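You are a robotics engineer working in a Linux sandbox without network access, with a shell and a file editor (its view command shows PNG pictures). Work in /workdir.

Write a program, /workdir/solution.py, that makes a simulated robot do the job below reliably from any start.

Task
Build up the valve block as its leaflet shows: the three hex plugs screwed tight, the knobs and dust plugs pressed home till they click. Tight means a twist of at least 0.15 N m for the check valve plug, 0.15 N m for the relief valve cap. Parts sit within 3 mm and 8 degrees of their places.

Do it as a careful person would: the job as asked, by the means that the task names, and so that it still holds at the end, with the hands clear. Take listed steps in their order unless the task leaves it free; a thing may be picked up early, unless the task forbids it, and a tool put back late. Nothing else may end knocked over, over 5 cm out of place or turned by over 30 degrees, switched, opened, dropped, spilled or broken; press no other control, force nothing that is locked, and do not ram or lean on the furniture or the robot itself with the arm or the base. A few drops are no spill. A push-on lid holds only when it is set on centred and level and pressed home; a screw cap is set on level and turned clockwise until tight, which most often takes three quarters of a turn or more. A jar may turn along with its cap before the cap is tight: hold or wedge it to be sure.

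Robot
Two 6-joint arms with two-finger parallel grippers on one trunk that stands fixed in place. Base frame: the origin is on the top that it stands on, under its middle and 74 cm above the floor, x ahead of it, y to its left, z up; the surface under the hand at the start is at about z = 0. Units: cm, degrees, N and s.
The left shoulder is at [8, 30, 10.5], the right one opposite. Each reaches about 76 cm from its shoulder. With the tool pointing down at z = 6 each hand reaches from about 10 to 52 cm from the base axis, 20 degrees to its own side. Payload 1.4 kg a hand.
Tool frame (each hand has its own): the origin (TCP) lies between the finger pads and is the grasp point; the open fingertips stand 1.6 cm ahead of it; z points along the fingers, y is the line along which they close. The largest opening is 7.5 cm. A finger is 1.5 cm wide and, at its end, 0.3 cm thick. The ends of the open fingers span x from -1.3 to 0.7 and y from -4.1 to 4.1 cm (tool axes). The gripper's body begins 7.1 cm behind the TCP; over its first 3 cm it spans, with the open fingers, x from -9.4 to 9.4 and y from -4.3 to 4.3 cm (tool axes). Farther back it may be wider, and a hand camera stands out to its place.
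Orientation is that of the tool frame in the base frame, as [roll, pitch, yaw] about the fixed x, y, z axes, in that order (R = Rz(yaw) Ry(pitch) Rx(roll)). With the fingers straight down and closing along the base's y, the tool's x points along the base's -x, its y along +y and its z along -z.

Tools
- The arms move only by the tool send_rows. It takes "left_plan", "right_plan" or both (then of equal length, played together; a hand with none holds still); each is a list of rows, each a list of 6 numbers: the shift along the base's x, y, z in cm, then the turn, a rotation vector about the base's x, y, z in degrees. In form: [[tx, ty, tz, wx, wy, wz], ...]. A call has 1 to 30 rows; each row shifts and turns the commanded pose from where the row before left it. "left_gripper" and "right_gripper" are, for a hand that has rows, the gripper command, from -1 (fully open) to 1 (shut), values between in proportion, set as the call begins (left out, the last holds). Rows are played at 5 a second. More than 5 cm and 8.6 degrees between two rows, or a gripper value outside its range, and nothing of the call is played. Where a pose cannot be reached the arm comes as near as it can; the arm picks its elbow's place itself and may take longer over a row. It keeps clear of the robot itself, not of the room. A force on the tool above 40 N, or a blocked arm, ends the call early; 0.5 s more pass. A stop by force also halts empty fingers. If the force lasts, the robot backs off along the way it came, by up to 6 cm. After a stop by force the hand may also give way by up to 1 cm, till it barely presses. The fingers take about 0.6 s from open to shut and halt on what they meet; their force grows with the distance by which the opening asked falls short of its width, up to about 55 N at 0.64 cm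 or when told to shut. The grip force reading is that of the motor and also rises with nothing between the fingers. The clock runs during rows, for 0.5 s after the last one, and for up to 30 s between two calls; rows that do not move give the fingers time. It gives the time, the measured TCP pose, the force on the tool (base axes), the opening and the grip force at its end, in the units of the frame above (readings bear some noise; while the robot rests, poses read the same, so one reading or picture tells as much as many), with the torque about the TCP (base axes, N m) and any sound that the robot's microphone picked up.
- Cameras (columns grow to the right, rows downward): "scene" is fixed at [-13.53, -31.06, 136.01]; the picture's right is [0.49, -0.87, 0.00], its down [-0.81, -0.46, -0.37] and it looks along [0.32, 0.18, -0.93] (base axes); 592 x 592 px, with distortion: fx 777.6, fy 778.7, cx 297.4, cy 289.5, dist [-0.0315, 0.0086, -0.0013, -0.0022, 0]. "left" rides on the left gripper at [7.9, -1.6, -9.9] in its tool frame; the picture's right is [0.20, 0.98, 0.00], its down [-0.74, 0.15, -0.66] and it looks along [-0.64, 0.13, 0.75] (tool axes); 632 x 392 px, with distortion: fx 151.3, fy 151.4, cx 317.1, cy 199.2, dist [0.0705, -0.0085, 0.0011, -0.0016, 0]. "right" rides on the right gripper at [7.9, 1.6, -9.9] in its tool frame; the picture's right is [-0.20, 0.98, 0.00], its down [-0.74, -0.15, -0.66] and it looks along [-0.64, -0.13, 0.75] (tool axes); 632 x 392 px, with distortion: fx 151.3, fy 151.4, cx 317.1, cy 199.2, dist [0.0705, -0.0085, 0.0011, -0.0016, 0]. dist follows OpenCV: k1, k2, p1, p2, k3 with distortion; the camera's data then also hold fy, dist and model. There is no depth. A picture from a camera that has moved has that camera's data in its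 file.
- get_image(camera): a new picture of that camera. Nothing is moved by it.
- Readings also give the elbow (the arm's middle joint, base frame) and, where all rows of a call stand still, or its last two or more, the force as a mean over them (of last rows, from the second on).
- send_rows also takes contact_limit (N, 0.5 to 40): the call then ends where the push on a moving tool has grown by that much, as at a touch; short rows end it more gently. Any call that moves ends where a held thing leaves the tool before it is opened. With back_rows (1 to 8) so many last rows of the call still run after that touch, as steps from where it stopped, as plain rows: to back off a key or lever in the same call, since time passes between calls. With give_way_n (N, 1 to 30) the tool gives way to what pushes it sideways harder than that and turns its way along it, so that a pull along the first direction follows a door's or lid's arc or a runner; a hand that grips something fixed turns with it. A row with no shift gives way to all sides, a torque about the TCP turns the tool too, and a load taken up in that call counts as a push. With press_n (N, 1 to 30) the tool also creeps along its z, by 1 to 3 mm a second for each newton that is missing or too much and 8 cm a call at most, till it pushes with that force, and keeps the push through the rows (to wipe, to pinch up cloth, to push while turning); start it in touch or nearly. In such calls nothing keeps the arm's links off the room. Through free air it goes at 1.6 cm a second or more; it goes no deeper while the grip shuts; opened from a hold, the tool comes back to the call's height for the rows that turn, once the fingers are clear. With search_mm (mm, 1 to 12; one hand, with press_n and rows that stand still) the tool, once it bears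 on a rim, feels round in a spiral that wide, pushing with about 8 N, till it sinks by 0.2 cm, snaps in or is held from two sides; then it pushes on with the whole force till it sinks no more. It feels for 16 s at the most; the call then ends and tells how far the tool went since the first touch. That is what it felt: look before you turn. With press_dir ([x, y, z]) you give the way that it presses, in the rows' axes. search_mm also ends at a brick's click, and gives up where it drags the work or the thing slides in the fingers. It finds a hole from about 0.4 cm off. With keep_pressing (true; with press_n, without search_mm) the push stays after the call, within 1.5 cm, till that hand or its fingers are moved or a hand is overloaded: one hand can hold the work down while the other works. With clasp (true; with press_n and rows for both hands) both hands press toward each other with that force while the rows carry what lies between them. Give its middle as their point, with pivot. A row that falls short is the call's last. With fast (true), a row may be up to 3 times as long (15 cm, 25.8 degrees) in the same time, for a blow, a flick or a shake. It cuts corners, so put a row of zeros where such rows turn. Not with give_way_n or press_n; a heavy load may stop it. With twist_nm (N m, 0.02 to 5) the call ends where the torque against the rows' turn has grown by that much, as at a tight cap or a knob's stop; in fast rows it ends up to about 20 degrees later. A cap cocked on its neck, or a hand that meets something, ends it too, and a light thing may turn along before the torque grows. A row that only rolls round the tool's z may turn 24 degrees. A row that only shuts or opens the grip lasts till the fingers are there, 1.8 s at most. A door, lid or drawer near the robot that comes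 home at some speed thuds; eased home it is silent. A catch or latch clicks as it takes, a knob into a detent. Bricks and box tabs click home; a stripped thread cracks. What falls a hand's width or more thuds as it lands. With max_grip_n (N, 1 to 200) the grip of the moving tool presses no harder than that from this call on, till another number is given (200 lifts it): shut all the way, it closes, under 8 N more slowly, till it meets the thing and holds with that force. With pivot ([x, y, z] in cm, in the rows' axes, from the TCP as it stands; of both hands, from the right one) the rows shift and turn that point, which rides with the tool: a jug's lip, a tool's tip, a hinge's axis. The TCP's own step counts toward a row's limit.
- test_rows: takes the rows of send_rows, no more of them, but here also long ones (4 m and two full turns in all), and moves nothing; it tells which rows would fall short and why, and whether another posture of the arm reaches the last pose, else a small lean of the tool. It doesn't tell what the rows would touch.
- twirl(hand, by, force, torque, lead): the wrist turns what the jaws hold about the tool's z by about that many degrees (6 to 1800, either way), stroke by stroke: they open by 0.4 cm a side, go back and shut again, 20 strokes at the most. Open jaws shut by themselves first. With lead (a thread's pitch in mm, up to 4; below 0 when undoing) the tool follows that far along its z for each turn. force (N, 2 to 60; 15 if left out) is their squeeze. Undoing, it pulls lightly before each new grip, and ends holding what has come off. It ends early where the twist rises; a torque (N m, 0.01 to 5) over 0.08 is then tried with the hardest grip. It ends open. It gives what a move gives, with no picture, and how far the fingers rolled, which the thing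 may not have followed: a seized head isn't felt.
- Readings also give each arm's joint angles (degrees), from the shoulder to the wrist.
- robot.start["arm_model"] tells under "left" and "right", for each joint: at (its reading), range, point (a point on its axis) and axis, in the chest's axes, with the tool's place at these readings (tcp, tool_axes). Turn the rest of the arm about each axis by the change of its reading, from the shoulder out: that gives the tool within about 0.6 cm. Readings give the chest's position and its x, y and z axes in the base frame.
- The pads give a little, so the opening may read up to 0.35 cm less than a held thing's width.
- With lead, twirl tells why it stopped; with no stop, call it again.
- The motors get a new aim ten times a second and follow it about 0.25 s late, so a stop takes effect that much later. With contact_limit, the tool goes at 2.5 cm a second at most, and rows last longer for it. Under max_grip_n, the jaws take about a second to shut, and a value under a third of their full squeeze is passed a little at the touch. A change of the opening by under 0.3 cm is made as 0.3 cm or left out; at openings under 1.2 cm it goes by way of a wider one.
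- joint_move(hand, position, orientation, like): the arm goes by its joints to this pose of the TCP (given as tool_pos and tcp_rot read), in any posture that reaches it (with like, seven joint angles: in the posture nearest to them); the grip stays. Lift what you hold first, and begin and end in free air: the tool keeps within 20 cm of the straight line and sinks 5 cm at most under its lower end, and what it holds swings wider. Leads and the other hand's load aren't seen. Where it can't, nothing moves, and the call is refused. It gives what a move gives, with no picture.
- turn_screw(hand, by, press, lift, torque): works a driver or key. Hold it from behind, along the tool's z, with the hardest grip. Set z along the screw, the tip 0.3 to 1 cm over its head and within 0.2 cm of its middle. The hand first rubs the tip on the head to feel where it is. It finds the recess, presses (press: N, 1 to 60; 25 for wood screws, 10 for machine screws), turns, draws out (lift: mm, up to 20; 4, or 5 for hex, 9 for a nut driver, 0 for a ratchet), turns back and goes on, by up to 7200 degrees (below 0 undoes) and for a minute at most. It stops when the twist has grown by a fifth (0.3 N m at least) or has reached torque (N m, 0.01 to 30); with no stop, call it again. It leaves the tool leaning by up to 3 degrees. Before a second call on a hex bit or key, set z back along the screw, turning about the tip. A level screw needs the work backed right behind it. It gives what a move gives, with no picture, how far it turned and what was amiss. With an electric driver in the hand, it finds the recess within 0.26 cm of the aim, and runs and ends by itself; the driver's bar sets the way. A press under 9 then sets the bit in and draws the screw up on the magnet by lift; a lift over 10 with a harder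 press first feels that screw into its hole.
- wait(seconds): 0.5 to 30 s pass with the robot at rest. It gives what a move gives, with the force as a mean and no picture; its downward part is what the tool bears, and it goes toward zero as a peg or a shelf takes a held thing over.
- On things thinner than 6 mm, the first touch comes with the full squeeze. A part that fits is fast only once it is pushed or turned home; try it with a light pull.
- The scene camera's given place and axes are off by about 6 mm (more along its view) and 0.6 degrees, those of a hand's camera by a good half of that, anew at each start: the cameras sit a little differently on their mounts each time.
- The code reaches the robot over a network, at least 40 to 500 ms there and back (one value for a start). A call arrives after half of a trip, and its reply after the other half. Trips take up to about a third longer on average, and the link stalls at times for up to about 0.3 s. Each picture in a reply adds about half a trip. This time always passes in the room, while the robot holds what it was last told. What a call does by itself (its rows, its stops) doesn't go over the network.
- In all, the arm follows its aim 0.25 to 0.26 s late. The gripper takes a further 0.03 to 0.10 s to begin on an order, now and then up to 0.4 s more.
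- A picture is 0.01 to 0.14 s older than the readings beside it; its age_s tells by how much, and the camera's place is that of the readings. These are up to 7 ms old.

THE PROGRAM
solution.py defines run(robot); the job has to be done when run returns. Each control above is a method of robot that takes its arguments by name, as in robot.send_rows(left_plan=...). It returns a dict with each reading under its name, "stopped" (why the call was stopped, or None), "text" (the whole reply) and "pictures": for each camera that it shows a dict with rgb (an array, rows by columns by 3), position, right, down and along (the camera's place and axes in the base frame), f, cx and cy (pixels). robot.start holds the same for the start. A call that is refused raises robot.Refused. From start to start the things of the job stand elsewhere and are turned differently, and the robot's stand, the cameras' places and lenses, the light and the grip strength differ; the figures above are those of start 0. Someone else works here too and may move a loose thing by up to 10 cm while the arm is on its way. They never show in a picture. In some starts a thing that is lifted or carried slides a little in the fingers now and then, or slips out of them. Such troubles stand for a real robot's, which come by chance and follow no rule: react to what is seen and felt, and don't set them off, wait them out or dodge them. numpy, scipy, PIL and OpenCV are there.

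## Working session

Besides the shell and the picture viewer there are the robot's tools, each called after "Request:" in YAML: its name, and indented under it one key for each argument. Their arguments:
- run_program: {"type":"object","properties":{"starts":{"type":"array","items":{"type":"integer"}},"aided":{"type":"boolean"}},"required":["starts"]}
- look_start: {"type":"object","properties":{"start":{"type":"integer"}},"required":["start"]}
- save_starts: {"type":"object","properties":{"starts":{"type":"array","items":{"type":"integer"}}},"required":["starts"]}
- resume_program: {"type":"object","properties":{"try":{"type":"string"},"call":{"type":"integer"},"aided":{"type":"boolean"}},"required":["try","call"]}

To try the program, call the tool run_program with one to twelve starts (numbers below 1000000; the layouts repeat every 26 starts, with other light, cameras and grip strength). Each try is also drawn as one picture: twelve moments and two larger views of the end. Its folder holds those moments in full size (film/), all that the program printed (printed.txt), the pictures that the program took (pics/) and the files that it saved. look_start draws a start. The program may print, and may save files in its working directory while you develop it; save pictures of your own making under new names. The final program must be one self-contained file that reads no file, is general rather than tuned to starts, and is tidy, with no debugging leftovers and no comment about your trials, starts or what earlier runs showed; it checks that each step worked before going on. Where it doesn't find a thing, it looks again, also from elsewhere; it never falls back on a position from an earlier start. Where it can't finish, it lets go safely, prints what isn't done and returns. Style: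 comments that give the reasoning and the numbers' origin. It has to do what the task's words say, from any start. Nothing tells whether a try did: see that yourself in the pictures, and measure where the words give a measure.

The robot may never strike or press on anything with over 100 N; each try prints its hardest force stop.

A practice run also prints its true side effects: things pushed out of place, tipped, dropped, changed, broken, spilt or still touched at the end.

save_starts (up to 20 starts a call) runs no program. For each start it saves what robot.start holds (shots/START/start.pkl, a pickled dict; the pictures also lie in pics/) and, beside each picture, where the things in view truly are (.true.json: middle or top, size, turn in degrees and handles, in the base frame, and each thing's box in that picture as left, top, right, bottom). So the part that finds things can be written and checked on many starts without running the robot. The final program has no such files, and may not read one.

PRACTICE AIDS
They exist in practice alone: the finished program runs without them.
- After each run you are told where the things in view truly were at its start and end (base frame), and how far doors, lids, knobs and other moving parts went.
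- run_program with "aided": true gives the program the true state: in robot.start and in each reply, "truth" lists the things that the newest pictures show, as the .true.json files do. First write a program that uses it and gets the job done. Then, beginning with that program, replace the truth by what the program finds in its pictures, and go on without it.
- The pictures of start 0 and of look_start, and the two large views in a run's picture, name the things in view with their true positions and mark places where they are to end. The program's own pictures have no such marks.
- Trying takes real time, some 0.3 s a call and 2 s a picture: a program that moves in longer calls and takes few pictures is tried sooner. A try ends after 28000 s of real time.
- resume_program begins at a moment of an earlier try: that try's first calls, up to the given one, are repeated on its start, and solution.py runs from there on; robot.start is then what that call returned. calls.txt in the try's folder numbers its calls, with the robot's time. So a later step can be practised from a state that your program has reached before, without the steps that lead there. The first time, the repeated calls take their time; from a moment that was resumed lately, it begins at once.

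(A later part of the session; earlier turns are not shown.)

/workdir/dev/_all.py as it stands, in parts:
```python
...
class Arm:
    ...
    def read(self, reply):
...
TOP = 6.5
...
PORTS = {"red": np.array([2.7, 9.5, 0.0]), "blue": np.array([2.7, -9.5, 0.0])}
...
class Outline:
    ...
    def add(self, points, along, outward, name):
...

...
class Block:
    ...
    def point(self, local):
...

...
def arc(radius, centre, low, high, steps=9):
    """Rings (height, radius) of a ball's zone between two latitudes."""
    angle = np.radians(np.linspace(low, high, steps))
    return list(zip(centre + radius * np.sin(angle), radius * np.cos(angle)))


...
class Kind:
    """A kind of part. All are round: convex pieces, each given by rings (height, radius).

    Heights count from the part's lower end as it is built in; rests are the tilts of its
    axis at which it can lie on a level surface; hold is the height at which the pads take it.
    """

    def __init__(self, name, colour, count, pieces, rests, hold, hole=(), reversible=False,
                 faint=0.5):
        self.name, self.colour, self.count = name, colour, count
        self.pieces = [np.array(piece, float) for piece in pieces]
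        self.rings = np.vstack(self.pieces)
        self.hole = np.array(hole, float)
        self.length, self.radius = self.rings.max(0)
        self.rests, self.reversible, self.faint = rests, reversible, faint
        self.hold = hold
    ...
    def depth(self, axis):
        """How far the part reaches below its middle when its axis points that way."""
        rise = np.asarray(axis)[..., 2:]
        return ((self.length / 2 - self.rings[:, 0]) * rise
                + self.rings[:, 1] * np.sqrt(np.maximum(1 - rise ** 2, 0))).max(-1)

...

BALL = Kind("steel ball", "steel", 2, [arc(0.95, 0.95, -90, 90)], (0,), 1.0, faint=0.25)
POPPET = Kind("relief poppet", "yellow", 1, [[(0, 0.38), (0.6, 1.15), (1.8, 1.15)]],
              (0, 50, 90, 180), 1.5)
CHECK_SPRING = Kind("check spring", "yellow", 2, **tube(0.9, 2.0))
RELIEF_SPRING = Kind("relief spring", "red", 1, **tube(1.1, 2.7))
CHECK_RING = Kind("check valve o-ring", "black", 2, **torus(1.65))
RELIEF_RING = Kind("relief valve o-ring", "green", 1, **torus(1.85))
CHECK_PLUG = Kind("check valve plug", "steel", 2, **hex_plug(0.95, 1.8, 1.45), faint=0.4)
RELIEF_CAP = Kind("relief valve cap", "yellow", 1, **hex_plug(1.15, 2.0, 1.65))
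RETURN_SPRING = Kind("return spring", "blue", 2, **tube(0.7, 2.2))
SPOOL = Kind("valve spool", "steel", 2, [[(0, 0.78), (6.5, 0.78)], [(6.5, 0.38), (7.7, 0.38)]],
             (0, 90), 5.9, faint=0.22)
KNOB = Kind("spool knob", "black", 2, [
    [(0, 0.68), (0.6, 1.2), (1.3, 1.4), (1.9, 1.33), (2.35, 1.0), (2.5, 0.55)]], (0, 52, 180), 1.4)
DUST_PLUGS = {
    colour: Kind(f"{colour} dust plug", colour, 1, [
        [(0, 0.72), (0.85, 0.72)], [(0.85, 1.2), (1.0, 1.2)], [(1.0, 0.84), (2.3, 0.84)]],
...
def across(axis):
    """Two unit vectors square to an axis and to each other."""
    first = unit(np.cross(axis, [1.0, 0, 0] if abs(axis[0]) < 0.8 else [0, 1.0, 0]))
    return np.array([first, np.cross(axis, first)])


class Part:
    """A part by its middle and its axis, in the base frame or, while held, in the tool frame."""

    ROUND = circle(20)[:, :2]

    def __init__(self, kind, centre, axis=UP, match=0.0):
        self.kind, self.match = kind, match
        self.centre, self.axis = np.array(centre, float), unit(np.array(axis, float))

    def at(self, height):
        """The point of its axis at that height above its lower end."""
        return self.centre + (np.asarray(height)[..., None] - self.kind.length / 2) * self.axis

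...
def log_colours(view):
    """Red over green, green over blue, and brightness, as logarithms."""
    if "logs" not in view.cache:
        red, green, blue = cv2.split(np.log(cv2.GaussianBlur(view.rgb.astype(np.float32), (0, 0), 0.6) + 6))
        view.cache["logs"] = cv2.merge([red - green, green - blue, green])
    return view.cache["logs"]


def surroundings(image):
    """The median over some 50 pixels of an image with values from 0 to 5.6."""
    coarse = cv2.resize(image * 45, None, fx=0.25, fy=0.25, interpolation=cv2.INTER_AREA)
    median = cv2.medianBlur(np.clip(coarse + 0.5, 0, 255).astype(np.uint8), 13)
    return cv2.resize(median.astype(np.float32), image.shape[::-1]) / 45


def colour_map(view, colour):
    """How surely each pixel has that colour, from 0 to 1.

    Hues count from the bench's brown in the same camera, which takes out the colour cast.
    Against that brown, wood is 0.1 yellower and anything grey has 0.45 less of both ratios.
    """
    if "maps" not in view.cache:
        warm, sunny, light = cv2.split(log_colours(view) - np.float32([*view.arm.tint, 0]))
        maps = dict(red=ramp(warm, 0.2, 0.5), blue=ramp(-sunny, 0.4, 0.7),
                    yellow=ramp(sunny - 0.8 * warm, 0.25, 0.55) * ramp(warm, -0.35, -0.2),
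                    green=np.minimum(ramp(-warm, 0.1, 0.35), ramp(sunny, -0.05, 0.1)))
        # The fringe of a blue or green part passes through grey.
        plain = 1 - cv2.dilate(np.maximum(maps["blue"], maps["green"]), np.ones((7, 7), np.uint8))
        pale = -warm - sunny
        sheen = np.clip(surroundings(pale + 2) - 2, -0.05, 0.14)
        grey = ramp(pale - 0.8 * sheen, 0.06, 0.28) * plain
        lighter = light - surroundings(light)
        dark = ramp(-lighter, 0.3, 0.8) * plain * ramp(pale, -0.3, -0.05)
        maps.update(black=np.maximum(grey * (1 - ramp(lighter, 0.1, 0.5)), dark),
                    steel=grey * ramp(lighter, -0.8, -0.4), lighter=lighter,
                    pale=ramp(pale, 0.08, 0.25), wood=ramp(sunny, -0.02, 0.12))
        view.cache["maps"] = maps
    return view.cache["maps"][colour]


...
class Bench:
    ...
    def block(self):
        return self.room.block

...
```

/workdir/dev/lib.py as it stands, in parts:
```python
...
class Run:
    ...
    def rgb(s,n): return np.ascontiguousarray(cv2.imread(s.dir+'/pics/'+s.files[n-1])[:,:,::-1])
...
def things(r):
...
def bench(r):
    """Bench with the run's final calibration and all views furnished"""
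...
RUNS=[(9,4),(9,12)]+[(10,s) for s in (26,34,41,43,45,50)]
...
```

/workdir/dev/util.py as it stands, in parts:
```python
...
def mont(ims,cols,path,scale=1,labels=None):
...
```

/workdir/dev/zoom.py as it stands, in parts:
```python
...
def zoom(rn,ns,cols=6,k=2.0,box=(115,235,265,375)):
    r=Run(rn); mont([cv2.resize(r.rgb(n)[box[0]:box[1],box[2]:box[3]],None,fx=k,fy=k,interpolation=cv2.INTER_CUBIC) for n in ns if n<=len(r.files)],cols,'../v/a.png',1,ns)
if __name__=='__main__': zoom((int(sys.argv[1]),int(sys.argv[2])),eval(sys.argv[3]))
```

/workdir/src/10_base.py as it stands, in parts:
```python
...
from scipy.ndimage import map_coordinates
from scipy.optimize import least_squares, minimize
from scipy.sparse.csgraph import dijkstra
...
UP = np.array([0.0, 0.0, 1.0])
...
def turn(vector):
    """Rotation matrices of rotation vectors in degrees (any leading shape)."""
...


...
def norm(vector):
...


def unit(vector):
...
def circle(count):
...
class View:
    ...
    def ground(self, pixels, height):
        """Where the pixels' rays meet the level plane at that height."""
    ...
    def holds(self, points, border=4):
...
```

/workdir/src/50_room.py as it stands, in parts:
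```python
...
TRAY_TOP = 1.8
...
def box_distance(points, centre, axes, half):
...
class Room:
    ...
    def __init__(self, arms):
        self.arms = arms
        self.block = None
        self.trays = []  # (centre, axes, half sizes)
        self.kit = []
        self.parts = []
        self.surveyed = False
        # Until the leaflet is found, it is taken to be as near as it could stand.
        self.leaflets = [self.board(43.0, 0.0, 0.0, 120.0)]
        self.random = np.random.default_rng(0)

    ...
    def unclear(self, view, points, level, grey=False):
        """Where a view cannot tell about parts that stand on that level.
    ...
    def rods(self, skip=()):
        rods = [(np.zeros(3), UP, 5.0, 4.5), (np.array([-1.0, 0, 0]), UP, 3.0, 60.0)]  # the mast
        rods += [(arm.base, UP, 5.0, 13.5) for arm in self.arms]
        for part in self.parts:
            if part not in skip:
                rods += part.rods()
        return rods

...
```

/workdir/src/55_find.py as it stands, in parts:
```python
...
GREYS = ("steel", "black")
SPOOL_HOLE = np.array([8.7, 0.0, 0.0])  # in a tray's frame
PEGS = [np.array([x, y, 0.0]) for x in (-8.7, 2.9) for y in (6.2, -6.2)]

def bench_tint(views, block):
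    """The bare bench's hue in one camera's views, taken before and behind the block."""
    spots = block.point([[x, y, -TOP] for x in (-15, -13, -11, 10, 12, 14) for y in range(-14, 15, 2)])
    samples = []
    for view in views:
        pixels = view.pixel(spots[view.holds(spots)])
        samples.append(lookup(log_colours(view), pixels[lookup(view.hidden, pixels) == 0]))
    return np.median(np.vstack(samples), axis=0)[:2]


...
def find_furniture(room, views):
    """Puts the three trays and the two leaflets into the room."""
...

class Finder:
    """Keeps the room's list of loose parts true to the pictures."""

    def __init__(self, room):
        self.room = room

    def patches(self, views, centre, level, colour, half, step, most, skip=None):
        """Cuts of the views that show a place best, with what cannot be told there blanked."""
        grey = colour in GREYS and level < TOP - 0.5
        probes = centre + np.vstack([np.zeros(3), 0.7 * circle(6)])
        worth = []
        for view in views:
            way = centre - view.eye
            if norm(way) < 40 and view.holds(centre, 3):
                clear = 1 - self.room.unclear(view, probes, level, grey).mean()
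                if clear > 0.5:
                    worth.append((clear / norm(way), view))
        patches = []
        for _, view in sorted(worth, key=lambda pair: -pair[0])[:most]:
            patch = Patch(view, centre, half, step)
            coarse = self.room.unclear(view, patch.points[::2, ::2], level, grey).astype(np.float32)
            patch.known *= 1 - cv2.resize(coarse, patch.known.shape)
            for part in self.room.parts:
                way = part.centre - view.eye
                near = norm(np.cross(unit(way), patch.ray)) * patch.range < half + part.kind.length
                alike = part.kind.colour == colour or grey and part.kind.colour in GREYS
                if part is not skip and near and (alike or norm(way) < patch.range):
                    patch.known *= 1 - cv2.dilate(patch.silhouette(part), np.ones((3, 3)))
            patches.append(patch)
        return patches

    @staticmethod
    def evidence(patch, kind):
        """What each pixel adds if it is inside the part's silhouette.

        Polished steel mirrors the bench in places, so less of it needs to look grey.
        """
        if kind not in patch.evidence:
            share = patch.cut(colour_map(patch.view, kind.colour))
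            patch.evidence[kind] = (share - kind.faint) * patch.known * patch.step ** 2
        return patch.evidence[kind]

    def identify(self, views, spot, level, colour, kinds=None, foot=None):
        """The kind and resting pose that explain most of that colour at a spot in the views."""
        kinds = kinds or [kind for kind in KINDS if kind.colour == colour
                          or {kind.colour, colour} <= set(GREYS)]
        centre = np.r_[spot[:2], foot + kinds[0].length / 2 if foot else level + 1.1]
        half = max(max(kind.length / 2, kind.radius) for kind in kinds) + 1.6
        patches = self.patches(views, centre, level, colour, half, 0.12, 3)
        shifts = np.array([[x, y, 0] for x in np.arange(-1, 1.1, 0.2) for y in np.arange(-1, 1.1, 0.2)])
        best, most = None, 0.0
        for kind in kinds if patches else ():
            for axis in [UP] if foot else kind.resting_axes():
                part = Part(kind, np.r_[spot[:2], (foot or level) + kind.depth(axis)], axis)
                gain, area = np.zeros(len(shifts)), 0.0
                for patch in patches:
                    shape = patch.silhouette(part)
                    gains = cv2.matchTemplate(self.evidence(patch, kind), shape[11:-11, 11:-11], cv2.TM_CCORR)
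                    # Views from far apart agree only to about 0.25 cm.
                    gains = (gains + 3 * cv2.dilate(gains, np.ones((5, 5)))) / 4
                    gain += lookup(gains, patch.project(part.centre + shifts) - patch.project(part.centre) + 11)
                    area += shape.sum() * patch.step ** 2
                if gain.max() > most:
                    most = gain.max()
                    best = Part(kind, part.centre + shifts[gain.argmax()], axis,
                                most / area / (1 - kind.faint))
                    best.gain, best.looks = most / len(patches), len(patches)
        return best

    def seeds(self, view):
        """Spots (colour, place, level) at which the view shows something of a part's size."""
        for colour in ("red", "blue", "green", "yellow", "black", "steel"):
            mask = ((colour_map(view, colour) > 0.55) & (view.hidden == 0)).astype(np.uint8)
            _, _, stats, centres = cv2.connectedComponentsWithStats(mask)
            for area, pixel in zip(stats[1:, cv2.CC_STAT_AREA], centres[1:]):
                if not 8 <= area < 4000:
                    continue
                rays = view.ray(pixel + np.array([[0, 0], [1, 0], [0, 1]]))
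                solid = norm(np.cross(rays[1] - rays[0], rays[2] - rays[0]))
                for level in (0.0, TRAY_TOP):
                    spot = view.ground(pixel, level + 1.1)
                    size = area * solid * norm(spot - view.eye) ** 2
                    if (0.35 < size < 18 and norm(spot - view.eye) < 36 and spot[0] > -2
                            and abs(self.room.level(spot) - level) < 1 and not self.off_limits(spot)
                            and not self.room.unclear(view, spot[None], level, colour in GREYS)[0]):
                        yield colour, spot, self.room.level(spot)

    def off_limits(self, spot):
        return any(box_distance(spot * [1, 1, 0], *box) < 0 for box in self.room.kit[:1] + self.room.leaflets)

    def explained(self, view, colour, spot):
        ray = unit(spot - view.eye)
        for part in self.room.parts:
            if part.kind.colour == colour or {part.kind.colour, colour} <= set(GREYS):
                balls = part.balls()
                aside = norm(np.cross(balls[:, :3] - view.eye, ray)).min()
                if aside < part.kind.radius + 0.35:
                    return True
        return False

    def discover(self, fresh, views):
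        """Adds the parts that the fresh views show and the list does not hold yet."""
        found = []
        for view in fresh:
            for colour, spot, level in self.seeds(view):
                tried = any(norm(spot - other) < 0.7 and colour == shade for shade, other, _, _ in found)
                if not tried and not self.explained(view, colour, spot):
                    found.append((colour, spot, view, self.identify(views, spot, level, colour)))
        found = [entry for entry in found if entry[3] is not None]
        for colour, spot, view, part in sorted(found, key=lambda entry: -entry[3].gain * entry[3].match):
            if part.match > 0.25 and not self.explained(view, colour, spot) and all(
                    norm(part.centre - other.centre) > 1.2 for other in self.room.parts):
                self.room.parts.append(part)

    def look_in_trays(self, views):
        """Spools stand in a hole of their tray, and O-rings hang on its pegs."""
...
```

```bash
cd /workdir && cp -r src /tmp/src_old && cat > src/40_parts.py <<'E'
# ---------------------------------------------------------------------------------------------
# The parts, and how they show in a picture
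# ---------------------------------------------------------------------------------------------


def arc(radius, centre, low, high, steps=9):
    """Rings (height, radius) of a ball's zone between two latitudes."""
    angle = np.radians(np.linspace(low, high, steps))
    return list(zip(centre + radius * np.sin(angle), radius * np.cos(angle)))


def stack(*drums):
    """Cylinders (top, radius) that stand on each other."""
    feet = [0] + [top for top, _ in drums]
    return [[(foot, radius), (top, radius)] for foot, (top, radius) in zip(feet, drums)]


def coil(radius, length):
    return dict(pieces=stack((length, radius)), rests=(0, 90), reversible=True, waist=length / 2,
                hole=[(0, radius - 0.2), (length, radius - 0.2)], faint=0.35, squeeze=12)


def torus(radius):
    outer = [(z, radius - 0.3 + r) for z, r in arc(0.3, 0.3, -90, 90, 5)]
    return dict(pieces=[outer], hole=[(z, 2 * radius - 0.6 - r) for z, r in outer], rests=(0,),
                reversible=True, waist=0.3, squeeze=14)


class Kind:
    """A kind of part. All are round: convex pieces, each given by rings (height, radius).

    Heights count from the part's lower end as it is built in. rests are the tilts of its axis
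    at which it can lie on a level surface. The pads take it at its waist; while it stands, the
    fingertips go down to its hem, if it has one, as what is below that goes into the block.
    faint is the share of its silhouette that may fail to show its colour.
    """

    def __init__(self, name, colour, count, pieces, rests, waist, hem=None, hole=(),
                 reversible=False, faint=0.5, squeeze=30):
        self.name, self.colour, self.count = name, colour, count
        self.pieces = [np.array(piece, float) for piece in pieces]
        self.rings = np.vstack(self.pieces)
        self.hole = np.array(hole, float)
        self.length, self.radius = self.rings.max(0)
        self.rests, self.reversible, self.faint = rests, reversible, faint
        self.waist, self.hem, self.squeeze = waist, hem, squeeze
        self.width = 2 * max(np.interp(waist, *piece.T, left=0, right=0) for piece in self.pieces)

    def depth(self, axis):
        """How far the part reaches below its middle when its axis points that way."""
        rise = np.asarray(axis)[..., 2:]
        return ((self.length / 2 - self.rings[:, 0]) * rise
                + self.rings[:, 1] * np.sqrt(np.maximum(1 - rise ** 2, 0))).max(-1)

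    def resting_axes(self):
        axes = []
        for tilt in np.radians(self.rests):
            count = 1 if np.sin(tilt) < 0.01 else 18
            around = circle(count)[:9 if self.reversible else None]
            axes += list(np.sin(tilt) * around + np.cos(tilt) * UP)
        return axes


BALL = Kind("steel ball", "steel", 2, [arc(0.95, 0.95, -90, 90)], (0,), 0.95, faint=0.3)
POPPET = Kind("relief poppet", "gold", 1, [[(0, 0.55), (0.6, 1.15), (1.8, 1.15)]],
              (0, 46, 90, 180), 1.2, 0.95)
CHECK_SPRING = Kind("check spring", "yellow", 2, hem=1.3, **coil(0.9, 2.0))
RELIEF_SPRING = Kind("relief spring", "red", 1, hem=1.5, **coil(1.1, 2.7))
CHECK_RING = Kind("check valve o-ring", "black", 2, **torus(1.65))
RELIEF_RING = Kind("relief valve o-ring", "green", 1, **torus(1.85))
CHECK_PLUG = Kind("check valve plug", "steel", 2, stack((1.3, 0.95), (1.5, 1.8), (2.7, 1.45)),
                  (0, 55, 109, 180), 2.1, 1.75, faint=0.4)
RELIEF_CAP = Kind("relief valve cap", "gold", 1, stack((1.3, 1.15), (1.5, 2.0), (3.2, 1.65)),
                  (0, 55, 103, 180), 2.4, 1.95)
RETURN_SPRING = Kind("return spring", "blue", 2, hem=1.15, **coil(0.7, 2.2))
SPOOL = Kind("valve spool", "steel", 2, stack((6.5, 0.78), (7.7, 0.38)), (90,), 5.5, 4.6,
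             faint=0.22)
KNOB = Kind("spool knob", "black", 2, [arc(1.4, 1.1, -52, 90)], (0,), 1.1, squeeze=50)
DUST_PLUGS = {
    colour: Kind(f"{colour} dust plug", colour, 1, stack((1.0, 0.72), (1.2, 1.2), (2.3, 0.84)),
                 (0, 64, 108, 180), 1.8, 1.45, squeeze=40)
    for colour in PORTS}
KINDS = [BALL, POPPET, CHECK_SPRING, RELIEF_SPRING, CHECK_RING, RELIEF_RING, CHECK_PLUG, RELIEF_CAP,
         RETURN_SPRING, SPOOL, KNOB, *DUST_PLUGS.values()]
RINGS = (CHECK_RING, RELIEF_RING)


def across(axis):
    """Two unit vectors square to an axis and to each other."""
    first = unit(np.cross(axis, [1.0, 0, 0] if abs(axis[0]) < 0.8 else [0, 1.0, 0]))
    return np.array([first, np.cross(axis, first)])


def tilt_of(axis):
    return np.degrees(np.arccos(np.clip(np.asarray(axis)[..., 2], -1, 1)))


class Part:
    """A part by its middle and its axis, in the base frame or, while held, in the tool frame."""

    ROUND = circle(20)[:, :2]

    def __init__(self, kind, centre, axis=UP):
        self.kind = kind
        self.centre, self.axis = np.array(centre, float), unit(np.array(axis, float))
        # What the pictures said of it: the views, its score in them and the share of a full one.
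        self.views, self.gain, self.match = [], 0.0, 0.0

    def at(self, height):
        """The point of its axis at that height above its lower end."""
        return self.centre + (np.asarray(height)[..., None] - self.kind.length / 2) * self.axis

    @property
    def foot(self):
        """The height of its lowest point."""
        return self.centre[2] - self.kind.depth(self.axis)

    def points(self, rings):
        spokes = self.ROUND @ across(self.axis)
        return self.at(rings[:, 0])[:, None] + rings[:, 1, None, None] * spokes

    def posed(self, origin, axes):
        return Part(self.kind, origin + axes @ self.centre, axes @ self.axis)

    def seen_from(self, origin, axes):
        return self.posed(-axes.T @ origin, axes.T)

    def rods(self):
        return [(self.at((piece[0, 0] + piece[-1, 0]) / 2), self.axis, piece[:, 1].max(),
                 (piece[-1, 0] - piece[0, 0]) / 2) for piece in self.kind.pieces]

    def balls(self):
        radius = min(self.kind.radius, self.kind.length / 2)
        heights = np.linspace(radius, self.kind.length - radius, 2 + int(self.kind.length / 2))
        centres = self.at(heights)
        if self.kind in RINGS:
            centres = self.points(np.array([[radius, self.kind.radius - radius]]))[0, ::2]
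        return np.c_[centres, np.full(len(centres), radius)]


def ramp(value, low, high):
    return np.clip((value - low) / (high - low), 0, 1)


def grown(image, size):
    return cv2.dilate(image, cv2.getStructuringElement(cv2.MORPH_ELLIPSE, (size, size)))


def log_colours(view):
    """Red over green, green over blue, and brightness, as logarithms."""
    if "logs" not in view.cache:
        smooth = cv2.GaussianBlur(view.rgb.astype(np.float32), (0, 0), 0.6)
        red, green, blue = cv2.split(np.log(smooth + 6))
        view.cache["logs"] = cv2.merge([red - green, green - blue, green])
    return view.cache["logs"]


def surroundings(image):
    """The median over some 50 pixels of an image with values from 0 to 5.6."""
    coarse = cv2.resize(image * 45, None, fx=0.25, fy=0.25, interpolation=cv2.INTER_AREA)
    median = cv2.medianBlur(np.clip(coarse + 0.5, 0, 255).astype(np.uint8), 13)
    return cv2.resize(median.astype(np.float32), image.shape[::-1]) / 45


def colour_map(view, colour):
    """How surely each pixel has that colour, from 0 to 1.

    Hues count from the bench's brown in the same camera, which takes out the colour cast.
    Against that brown, wood is 0.1 yellower and anything grey has 0.45 less of both ratios.
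    """
    if "maps" not in view.cache:
        warm, sunny, light = cv2.split(log_colours(view) - np.float32([*view.arm.tint, 0]))

        def trimmed(hue, excess):
            """A blurred edge lies where a channel's excess, not its ratio, is down to half."""
            excess = np.maximum(excess, 0) * np.exp(light)
            return grown(hue, 5) * ramp(excess / (grown(excess, 5) + 1), 0.2, 0.6)

        yellow = trimmed(ramp(sunny - 0.8 * warm, 0.25, 0.55) * ramp(warm, -0.35, -0.2),
                         0.9 - np.exp(-sunny))
        maps = dict(red=trimmed(ramp(warm, 0.2, 0.5), np.exp(warm) - 1.05),
                    blue=trimmed(ramp(-sunny, 0.4, 0.65), np.exp(-sunny) - 1),
                    green=trimmed(np.minimum(ramp(-warm, 0.1, 0.35), ramp(sunny, -0.05, 0.1))
                                  * (1 - yellow), 1 - np.exp(warm)), yellow=yellow, gold=yellow)
        # The fringe of a blue or green part passes through grey.
        plain = 1 - grown(np.maximum(maps["blue"], maps["green"]), 7)
        pale = -warm - sunny
        sheen = np.clip(surroundings(pale + 2) - 2, -0.05, 0.14)
        grey = ramp(pale - 0.8 * sheen, 0.06, 0.28) * plain
        lighter = light - surroundings(light)
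        dark = ramp(-lighter, 0.3, 0.8) * plain * ramp(pale, -0.3, -0.05)
        maps.update(black=np.maximum(grey * (1 - ramp(lighter, 0.1, 0.5)), dark),
                    steel=grey * ramp(lighter, -0.8, -0.4),
                    pale=ramp(pale, 0.08, 0.25), wood=ramp(sunny, -0.02, 0.12))
        view.cache["maps"] = {name: np.uint8(255 * values) for name, values in maps.items()}
    return view.cache["maps"][colour] / np.float32(255)


def slopes(image):
    """Squared slopes of an image, over all its channels: with the angle doubled, and in size."""
    x, y = (np.atleast_3d(cv2.Sobel(image, cv2.CV_32F, *way, scale=1 / 8))
            for way in ((1, 0), (0, 1)))
    return (x * x - y * y).sum(2), 2 * (x * y).sum(2), (x * x + y * y).sum(2)


class Patch:
    """A small, straight-on, undistorted cut of a view round a point, to hold parts against.

    A part scores by its colour inside its silhouette and by edges along its outlines.
    """

    SLACK = 11  # cells by which a part is shifted about
    BAND = 0.5  # a cm of outline counts as much as this many square cm of colour

    def __init__(self, view, centre, half, step):
        self.view, self.step = view, step
        self.range = norm(centre - view.eye)
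        self.ray = (centre - view.eye) / self.range
        self.plane = across(self.ray)
        self.half = int(half / step) + self.SLACK
        grid = np.arange(-self.half, self.half + 1) * step
        self.points = centre + np.stack(np.meshgrid(grid, grid), -1) @ self.plane
        self.pixels = view.pixel(self.points).astype(np.float32)
        self.known = view.holds(self.points, 1).astype(np.float32)
        self.evidence = {}

    def cut(self, image):
        return cv2.remap(image, self.pixels, None, cv2.INTER_LINEAR,
                         borderMode=cv2.BORDER_REPLICATE)

    def project(self, points):
        way = points - self.view.eye
        scale = self.range / self.step / (way @ self.ray)
        return (way @ self.plane.T) * scale[..., None] + self.half

    def drawing(self, part):
        """The part with its sides at 1 and the end faces that show at 2."""
        def paint(rings, shade, canvas):
            corners = (self.project(part.points(rings)).reshape(-1, 2) * 3 + 1) * 16
            hull = cv2.convexHull(np.round(corners).astype(np.int32))
            return cv2.fillConvexPoly(canvas, hull, shade, cv2.LINE_8, 4)

        kind, canvas = part.kind, np.zeros(3 * np.array(self.known.shape), np.uint8)
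        order = 1 if part.axis @ self.ray < 0 else -1
        for piece in kind.pieces[::order]:
            paint(piece, 100, canvas)
            face = piece[::order][-1:]
            if face[0, 1] > 0.2 and kind not in RINGS + (KNOB,):
                paint(face, 200, canvas)
        if len(kind.hole):
            paint(kind.hole[::order][-1:], 100, canvas)
            canvas *= np.maximum.reduce([paint(ring[None], 0, np.ones_like(canvas))
                                         for ring in kind.hole])
        return cv2.resize(canvas, self.known.shape, interpolation=cv2.INTER_AREA) / np.float32(100)

    def hide(self, part):
        self.known *= 1 - grown(np.minimum(self.drawing(part), 1), 5)

    def clues(self, kind):
        """What each cell adds if it is inside the part, or on an outline that runs either way."""
        if "edges" not in self.evidence:
            along, slant, size = slopes(self.cut(log_colours(self.view)) * np.float32([1, 1, 1]))
            scale = grown(size, 5) + (0.35 * self.step) ** 2
            sure = 1 - grown(1 - self.known, 3)
            self.evidence["edges"] = [along / scale * sure, slant / scale * sure, -0.15 * sure]
        if kind not in self.evidence:
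            share = (self.cut(colour_map(self.view, kind.colour)) - kind.faint) * self.known
            self.evidence[kind] = cv2.merge([share] + self.evidence["edges"]) * self.step ** 2
        return self.evidence[kind]

    def scores(self, part):
        """The part's score at each shift by whole cells, and the most that it could score."""
        drawing = self.drawing(part)
        along, slant, size = slopes(cv2.GaussianBlur(drawing, (0, 0), 0.5))
        weight = self.BAND / self.step * np.minimum(np.sqrt(size), 0.4) / (size + 1e-6)
        shape = cv2.merge([np.minimum(drawing, 1), along * weight, slant * weight, size * weight])
        inner = slice(self.SLACK, -self.SLACK)
        most = (shape * self.known[..., None]).sum((0, 1)) @ [1 - part.kind.faint, 0, 0, 0.5]
        return (cv2.matchTemplate(self.clues(part.kind), shape[inner, inner], cv2.TM_CCORR),
                most * self.step ** 2)


def best_place(patches, part, shifts):
    """The part, moved by that one of the shifts at which it scores best in all patches."""
    total, most = np.zeros(len(shifts)), 1e-3
    for patch in patches:
        scores, full = patch.scores(part)
        if len(patches) > 1:  # views from far apart agree only to about 0.2 cm
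            scores = (scores + 2 * grown(scores, 5)) / 3
        moves = patch.project(part.centre + shifts) - patch.project(part.centre) + patch.SLACK
        total += map_coordinates(scores, moves.T[::-1], order=3, mode="nearest")
        most += full
    found = Part(part.kind, part.centre + shifts[total.argmax()], part.axis)
    found.views = [patch.view for patch in patches]
    found.gain, found.match = total.max() / len(patches), total.max() / most
    return found


def square(half, step):
    """Level shifts that fill a square."""
    steps = np.arange(-half, half + step / 2, step)
    return np.array([[x, y, 0] for x in steps for y in steps])
E
python - <<'E'
import re
s=open('/workdir/src/55_find.py').read()
i=s.index('class Finder:')
s=s[:i]+'''class Finder:
    """Keeps the room's list of loose parts true to the pictures.

    A find is a spot where something lies, with the best reading of it for each kind it may be.
    """

    def __init__(self, room):
        self.room = room
        self.finds = []
        self.loose = {kind: kind.count for kind in KINDS}

    def share_out(self):
        """Gives the kinds that are still loose to the finds that they fit best."""
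        slots = [kind for kind, count in self.loose.items() for _ in range(count)]
        worth = np.array([[find[kind].gain * find[kind].match if kind in find else 0
                           for kind in slots] for find in self.finds]).reshape(-1, len(slots))
        self.room.parts = [self.finds[i][slots[j]] for i, j
                           in zip(*linear_sum_assignment(worth, maximize=True)) if worth[i, j] > 0]

    def patches(self, views, centre, level, colour, half, most=3, skip=None):
        """Cuts of the views that show a place best, with what cannot be told there blanked."""
        grey = colour in GREYS and level < TOP - 0.5
        probes = centre + np.vstack([np.zeros(3), 0.7 * circle(6)])
        worth = []
        for view in views:
            way = centre - view.eye
            if norm(way) < 40 and view.holds(centre, 3):
                clear = 1 - self.room.unclear(view, probes, level, grey).mean()
                if clear > 0.5:
                    worth.append((clear / norm(way), view))
        patches = []
        for _, view in sorted(worth, key=lambda pair: -pair[0])[:most]:
            patch = Patch(view, centre, half, 0.12)
            coarse = self.room.unclear(view, patch.points[::2, ::2], level, grey)
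            patch.known *= 1 - cv2.resize(coarse.astype(np.float32), patch.known.shape)
            for part in self.room.parts + self.room.fitted:
                way = part.centre - view.eye
                near = norm(np.cross(unit(way), patch.ray)) * patch.range < half + part.kind.length
                if part is not skip and near and (alike(part.kind.colour, colour)
                                                  or norm(way) < patch.range):
                    patch.hide(part)
            patches.append(patch)
        return patches

    def identify(self, views, spot, level, kinds, skip=None):
        """For each of these kinds that may lie at a spot, the pose that fits the views best."""
        half = max(np.hypot(kind.length / 2, kind.radius) for kind in kinds) + 0.6
        patches = self.patches(views, np.r_[spot[:2], level + 1.1], level, kinds[0].colour, half,
                               skip=skip)
        find, shifts = {}, square(1.0, 0.1)

        def resting(kind, place, axis):
            part = Part(kind, np.r_[place[:2], level + kind.depth(axis)], axis)
            return best_place(patches, part, shifts)

        for kind in kinds if patches else ():
            # Parts mostly stand upright, so any other pose has to fit clearly better.
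            part = max((resting(kind, spot, axis) for axis in kind.resting_axes()),
                       key=lambda part: part.gain * (1.0 if part.axis[2] > 0.99 else 0.9))
            if abs(part.axis[2]) < 0.99:
                part = max((resting(kind, spot, turn(angle * UP) @ part.axis)
                            for angle in (-10, -5, 0, 5, 10)), key=lambda part: part.gain)
            find[kind] = part
        best = max([part.gain for part in find.values()], default=0)
        return {kind: part for kind, part in find.items()
                if part.gain > 0.6 * best and part.match > 0.2}

    def locate(self, views, part, reach=1.0, most=3):
        """A part whose height and axis are known, at the level shift that fits the views best."""
        half = np.hypot(part.kind.length / 2, part.kind.radius) + 0.3
        patches = self.patches(views, part.centre, self.room.level(part.centre), part.kind.colour,
                               half, most, part)
        return best_place(patches, part, square(reach, reach / 15)) if patches else None

    def seeds(self, view):
        """Spots (colour, place, level) at which the view shows something of a part's size."""
        for colour in ("red", "blue", "green", "yellow", "black", "steel"):
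            mask = ((colour_map(view, colour) > 0.55) & (view.hidden == 0)).astype(np.uint8)
            _, _, stats, centres = cv2.connectedComponentsWithStats(mask)
            for area, pixel in zip(stats[1:, cv2.CC_STAT_AREA], centres[1:]):
                if not 8 <= area < 4000:
                    continue
                rays = view.ray(pixel + np.array([[0, 0], [1, 0], [0, 1]]))
                solid = norm(np.cross(rays[1] - rays[0], rays[2] - rays[0]))
                for level in (0.0, TRAY_TOP):
                    spot = view.ground(pixel, level + 1.1)
                    size = area * solid * norm(spot - view.eye) ** 2
                    if (0.35 < size < 18 and norm(spot - view.eye) < 36 and spot[0] > -2
                            and abs(self.room.level(spot) - level) < 1 and not self.off_limits(spot)
                            and not self.room.unclear(view, spot[None], level, colour in GREYS)[0]):
                        yield colour, spot, self.room.level(spot)

    def off_limits(self, spot):
        return any(box_distance(spot * [1, 1, 0], *box) < 0
                   for box in self.room.kit[:1] + self.room.leaflets)

    def explained(self, view, colour, spot):
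        """Whether a known find of that colour lies on the view's ray through a spot."""
        ray = unit(spot - view.eye)
        for part in [best_of(find) for find in self.finds] + self.room.fitted:
            aside = norm(np.cross(part.balls()[:, :3] - view.eye, ray)).min()
            if alike(part.kind.colour, colour) and aside < part.kind.radius + 0.2:
                return True
        return False

    def discover(self, views):
        """Adds the things that the views show and the list does not hold yet."""
        tried = []
        for view in views:
            for colour, spot, level in self.seeds(view):
                kinds = [kind for kind in KINDS if alike(kind.colour, colour) and self.loose[kind]]
                if kinds and not self.explained(view, colour, spot) and not any(
                        norm(spot - entry[2]) < 0.7 and alike(colour, entry[1]) for entry in tried):
                    tried.append((view, colour, spot, self.identify(views, spot, level, kinds)))
        tried = [entry for entry in tried if entry[3]]
        tried.sort(key=lambda entry: -best_of(entry[3]).gain * best_of(entry[3]).match)
        for view, colour, spot, find in tried:
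            if not self.explained(view, colour, spot) and all(
                    norm(best_of(find).centre - best_of(other).centre) > 1.2
                    for other in self.finds):
                self.finds.append(find)
        self.share_out()

    def look_in_trays(self, views):
        """Spools stand in a hole of their tray, and O-rings hang on its pegs."""
        for middle, axes, _ in self.room.trays:
            places = [(SPOOL, SPOOL_HOLE, 0.6)] + [(kind, peg, 2.6) for peg in PEGS for kind in RINGS]
            for kind, place, foot in places:
                spot = middle + axes @ place + (foot + kind.length / 2) * UP
                part = self.locate(views, Part(kind, spot), 0.8)
                if part is not None and part.match > 0.2:
                    self.finds.append({kind: part})
        self.share_out()
'''
s=s.replace('''def bench_tint(''','''def alike(first, second):
    """Whether two colours can be taken for each other."""
    return first == second or {first, second} in (set(GREYS), {"yellow", "gold"})


def best_of(find):
    return max(find.values(), key=lambda part: part.gain)


def bench_tint(''')
open('/workdir/src/55_find.py','w').write(s)
s=open('/workdir/src/10_base.py').read().replace('least_squares, minimize','least_squares, linear_sum_assignment'); open('/workdir/src/10_base.py','w').write(s)
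s=open('/workdir/src/50_room.py').read().replace('''        self.parts = []
''','''        self.parts, self.fitted = [], []  # the loose parts, and those built in
''').replace("for part in self.parts:","for part in self.parts + self.fitted:"); open('/workdir/src/50_room.py','w').write(s)
E
cat > dev/p2.py <<'E'
from lib import *
import time
from multiprocessing import Pool
def one(rn):
    out=[]; P=lambda *a:out.append(' '.join(str(x) for x in a))
    r=Run(rn); b=bench(r); V=[v for v in b.views if v.opening>7 and v.eye[2]>14]; t0=time.time(); find_furniture(b.room,V); t1=time.time()
    F=Finder(b.room); F.look_in_trays(V); F.discover(V); P(rn,'time',round(t1-t0,1),round(time.time()-t1,1),len(b.room.parts),len(F.finds))
    T=things(r); used=set()
    for f in F.finds:
        p=([p for p in f.values() if p in b.room.parts]+[None])[0]; alt=' '.join(f'{k.name[-9:]}/{tilt_of(q.axis):.0f}:{q.gain:.1f},{q.match:.2f}' for k,q in f.items() if q is not p)
        if p is None:
            if best_of(f).match>.33: P('   unused',best_of(f).centre,alt)
            continue
        c=p.centre; t=min(T,key=lambda t:norm(c-t['centre'])); d=c-t['centre']; tilt=round(tilt_of(p.axis))
        if norm(d)<1.5:
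            used.add(id(t)); ok=p.kind.name.endswith(t['name']) and (abs(tilt-t['tilt'])<10 or p.kind is BALL)
            if not ok or norm(d)>.4 or p.match<.5 or len(sys.argv)>1: P('     ' if ok else '  BAD',p.kind.name,tilt,'|',t['name'],t['tilt'],d,round(p.gain,1),round(p.match,2),len(p.views),alt)
        elif tilt or p.match<.6: P('  extra',p.kind.name,tilt,c,round(p.gain,1),round(p.match,2),len(p.views),alt)
    for t in T:
        if id(t) not in used: P('  MISSED',t['name'],t['centre'])
    return '\n'.join(out)
if __name__=='__main__':
    with Pool(2) as p:
        for o in p.imap(one,RUNS): print(o)
E
cd dev && export OMP_NUM_THREADS=1 OPENBLAS_NUM_THREADS=1 && time python p2.py
```

```text
(9, 4) time 1.5 50.6 19 19
      check valve o-ring 0 | check valve o-ring 0 [ 0.23 -0.03  0.  ] 2.9 0.46 3 
      check valve o-ring 0 | check valve o-ring 0 [-0.26 -0.05  0.  ] 1.9 0.32 3 
  extra check valve plug 0 [ 41.08 -62.85   3.15] 5.7 0.5 3 
      check valve plug 0 | check valve plug 0 [ 0.12  0.16 -0.05] 4.8 0.5 3 
  BAD spool knob 0 | spool knob 52 [ 0.23 -0.04 -0.15] 2.4 0.46 3 
  extra valve spool 90 [21.42 49.98  0.78] 3.0 0.24 1 
  extra valve spool 90 [ 44.94 -62.98   0.78] 2.4 0.28 3 
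      steel ball 0 | steel ball 0 [ 0.25 -0.29 -0.05] 1.2 0.34 3 
  MISSED valve spool [39.7, -4.0, 4.5]
  MISSED steel ball [46.9, -61.9, 1.0]
  MISSED valve spool [39.7, -56.4, 4.5]
(9, 12) time 1.5 29.8 17 18
      check valve o-ring 0 | check valve o-ring 0 [ 0.03 -0.15  0.  ] 1.4 0.27 3 
      valve spool 0 | valve spool 0 [ 0.13 -0.04 -0.05] 2.0 0.23 3 
  BAD spool knob 0 | spool knob 180 [-0.08  0.1  -0.05] 3.6 0.69 3 
      return spring 0 | return spring 0 [-0.02 -0.09  0.  ] 1.8 0.42 3 
  BAD steel ball 0 | check valve plug 109 [ 0.92  0.38 -0.75] 1.4 0.51 2 alve plug/109:1.6,0.28
      steel ball 0 | steel ball 0 [-0.1  -0.13 -0.05] 0.9 0.27 3 
  MISSED steel ball [17.5, -10.1, 1.0]
  MISSED valve spool [40.2, 15.2, 4.5]
  MISSED check valve o-ring [23.2, -44.3, 2.9]
(10, 26) time 1.8 32.7 20 21
      check valve o-ring 0 | check valve o-ring 0 [-0.07 -0.14  0.  ] 2.6 0.42 3 
      valve spool 0 | valve spool 0 [-0.2  -0.09 -0.05] 2.1 0.23 3 
      check valve o-ring 0 | check valve o-ring 0 [-0.14 -0.22  0.  ] 1.7 0.29 3 
      check valve plug 109 | check valve plug 109 [-0.    0.05  0.11] 2.2 0.27 3 
  extra valve spool 90 [ 31.26 -10.     0.78] 1.8 0.23 1 pool knob/0:1.4,0.51
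      steel ball 0 | steel ball 0 [ 0.61 -0.07 -0.05] 0.9 0.28 3 
      steel ball 0 | steel ball 0 [ 0.11 -0.17 -0.05] 0.9 0.28 3 
      return spring 0 | return spring 0 [-0.01 -0.14  0.  ] 0.6 0.22 2 
  MISSED valve spool [39.7, 26.0, 4.5]
(10, 34) time 1.6 44.0 19 19
      check valve o-ring 0 | check valve o-ring 0 [0.01 0.12 0.  ] 2.1 0.36 3 
  extra blue dust plug 108 [ 21.81 -23.94   1.16] 2.5 0.6 3 rn spring/90:2.3,0.60
  extra valve spool 90 [19.71 -7.44  0.78] 3.5 0.4 3 alve plug/55:2.3,0.27
      red dust plug 0 | dust plug 0 [-0.32  0.22 -0.05] 2.2 0.38 3 ef spring/90:1.5,0.23
      steel ball 0 | steel ball 0 [ 0.25  0.34 -0.05] 1.3 0.39 3 
      steel ball 0 | steel ball 0 [-0.2   0.04 -0.05] 1.0 0.3 3 
  extra valve spool 90 [ 41.85 -38.61   0.78] 1.2 0.24 3 
  MISSED valve spool [39.7, 16.0, 4.5]
  MISSED check valve o-ring [22.5, -41.7, 2.9]
  MISSED valve spool [40.0, -35.6, 4.5]
(10, 41) time 2.0 37.5 19 19
      valve spool 0 | valve spool 0 [ 0.09  0.01 -0.05] 2.2 0.21 3 
      check valve o-ring 0 | check valve o-ring 0 [-0.01 -0.03  0.  ] 1.9 0.32 3 
      red dust plug 0 | dust plug 0 [-0.29 -0.32 -0.05] 4.2 0.74 3 ef spring/0:3.2,0.43
  BAD relief poppet 0 | relief poppet 46 [-0.11  0.02 -0.1 ] 2.7 0.61 3 ck spring/0:2.5,0.53
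      steel ball 0 | steel ball 0 [-0.1  -0.19 -0.05] 1.2 0.34 3 
      steel ball 0 | steel ball 0 [-0.08  0.01 -0.05] 0.9 0.27 3 
  MISSED valve spool [39.7, -36.4, 4.5]
(10, 43) time 1.6 37.9 19 19
      valve spool 0 | valve spool 0 [ 0.35  0.02 -0.05] 3.0 0.33 3 
      check valve o-ring 0 | check valve o-ring 0 [0.25 0.04 0.  ] 2.8 0.46 3 
      check valve o-ring 0 | check valve o-ring 0 [-0.28  0.    0.  ] 2.3 0.42 3 
  extra check valve plug 0 [ 21.65 -40.3    1.35] 6.3 0.56 3 
      check spring 0 | check spring 0 [ 0.42 -0.05  0.  ] 3.6 0.68 3 ef poppet/0:2.2,0.42
      steel ball 0 | steel ball 0 [-0.19 -0.02 -0.05] 1.0 0.4 3 
      steel ball 0 | steel ball 54 [-0.03 -0.11 -0.05] 0.8 0.39 3 
  MISSED valve spool [39.7, -26.4, 4.5]
(10, 45) time 1.5 31.7 19 19
      valve spool 0 | valve spool 0 [ 0.32  0.06 -0.05] 2.2 0.25 3 
      check valve o-ring 0 | check valve o-ring 0 [-0.12 -0.04  0.  ] 2.5 0.42 3 
      check valve o-ring 0 | check valve o-ring 0 [-0.05 -0.03  0.  ] 2.4 0.39 3 
  BAD check valve plug 0 | check valve plug 15 [ 0.35  0.04 -0.15] 4.4 0.43 3 
  extra spool knob 0 [ 17.87 -25.52   1.25] 2.0 0.51 3 teel ball/0:1.6,0.55
      steel ball 0 | steel ball 0 [ 0.18  0.02 -0.05] 1.2 0.35 3 
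      steel ball 0 | steel ball 0 [ 0.12  0.08 -0.05] 1.0 0.3 3 
  MISSED valve spool [39.7, -26.4, 4.5]
(10, 50) time 1.7 35.0 20 21
      valve spool 0 | valve spool 0 [ 0.11  0.06 -0.05] 2.9 0.31 3 
      check valve o-ring 0 | check valve o-ring 0 [-0.05 -0.08  0.  ] 2.4 0.41 3 
      valve spool 0 | valve spool 0 [-0.13 -0.04 -0.05] 1.8 0.21 3 
      check valve o-ring 0 | check valve o-ring 0 [-0.12 -0.31  0.  ] 2.6 0.42 3 
  BAD relief poppet 0 | relief poppet 46 [-0.15 -0.02 -0.1 ] 3.1 1.11 3 ck spring/90:2.9,1.19
      spool knob 0 | spool knob 0 [-0.23 -0.33 -0.05] 3.6 0.68 3 
      steel ball 0 | steel ball 0 [ 0.3  -0.3  -0.05] 1.4 0.45 3 
      steel ball 0 | steel ball 0 [-0.12  0.23 -0.05] 0.7 0.26 3 
real	2m55.964s
user	5m13.224s
sys	0m0.969s
```

```bash
cd /workdir/dev && cat >> lib.py <<'E'
def show(patch,part,size=150):
    """picture+overlay | colour | edges"""
    im=patch.cut(patch.view.rgb).astype(np.float32); im=np.clip(im*min(150/np.median(im),2.0),0,255); e=patch.clues(part.kind)/patch.step**2
    z=lambda a:cv2.resize(np.clip(a,0,255).astype(np.uint8),(size,size),interpolation=cv2.INTER_CUBIC)
    d=cv2.resize(patch.drawing(part),(size,size),interpolation=cv2.INTER_LINEAR); ed=cv2.Canny((d*100).astype(np.uint8),60,100)>0
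    a=z(im); o=a.copy(); o[ed]=(0,255,0)
    c=z(np.dstack([(e[...,0]+part.kind.faint)*255]*2+[(e[...,0]+part.kind.faint)*255*patch.known])); g=z(np.dstack([np.hypot(e[...,1],e[...,2])*255]*3))
    return [a,o,c,g]
_B={}
def scene(rn):
    if rn not in _B:
        r=Run(rn); b=bench(r); V=[v for v in b.views if v.opening>7 and v.eye[2]>14]; find_furniture(b.room,V); _B[rn]=(r,b,V,Finder(b.room))
    return _B[rn]
E
cat > a.py <<'E'
from lib import *
ims=[]
for rn,k,c,lying in [((9,12),CHECK_RING,[23.2,-44.3,2.9],0),((9,12),SPOOL,[40.2,15.2,4.5],0),((9,12),CHECK_PLUG,[41.9,28.1,1.7],1),((9,12),BALL,[17.5,-10.1,1],0),((9,4),BALL,[46.9,-61.9,1],0),((10,34),CHECK_RING,[22.5,-41.7,2.9],0),((10,34),DUST_PLUGS['blue'],[21.8,-23.9,1.16],1),((10,41),POPPET,None,1)]:
    r,b,V,F=scene(rn)
    if c is None: c=[t for t in things(r) if 'poppet' in t['name']][0]['centre']
    p=Part(k,c)
    if lying:
        f=F.identify(V,p.centre,b.room.level(p.centre),[k]); p=f.get(k,p)
    P=F.patches(V,p.centre,b.room.level(p.centre),k.colour,2.2)
    row=sum([show(q,p,115) for q in P],[]); ims+=row+[row[0]*0]*(12-len(row))
mont(ims,12,'../v/a.png')
E
time python a.py
```

```text
real	0m11.996s
user	0m10.767s
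sys	0m1.372s
```

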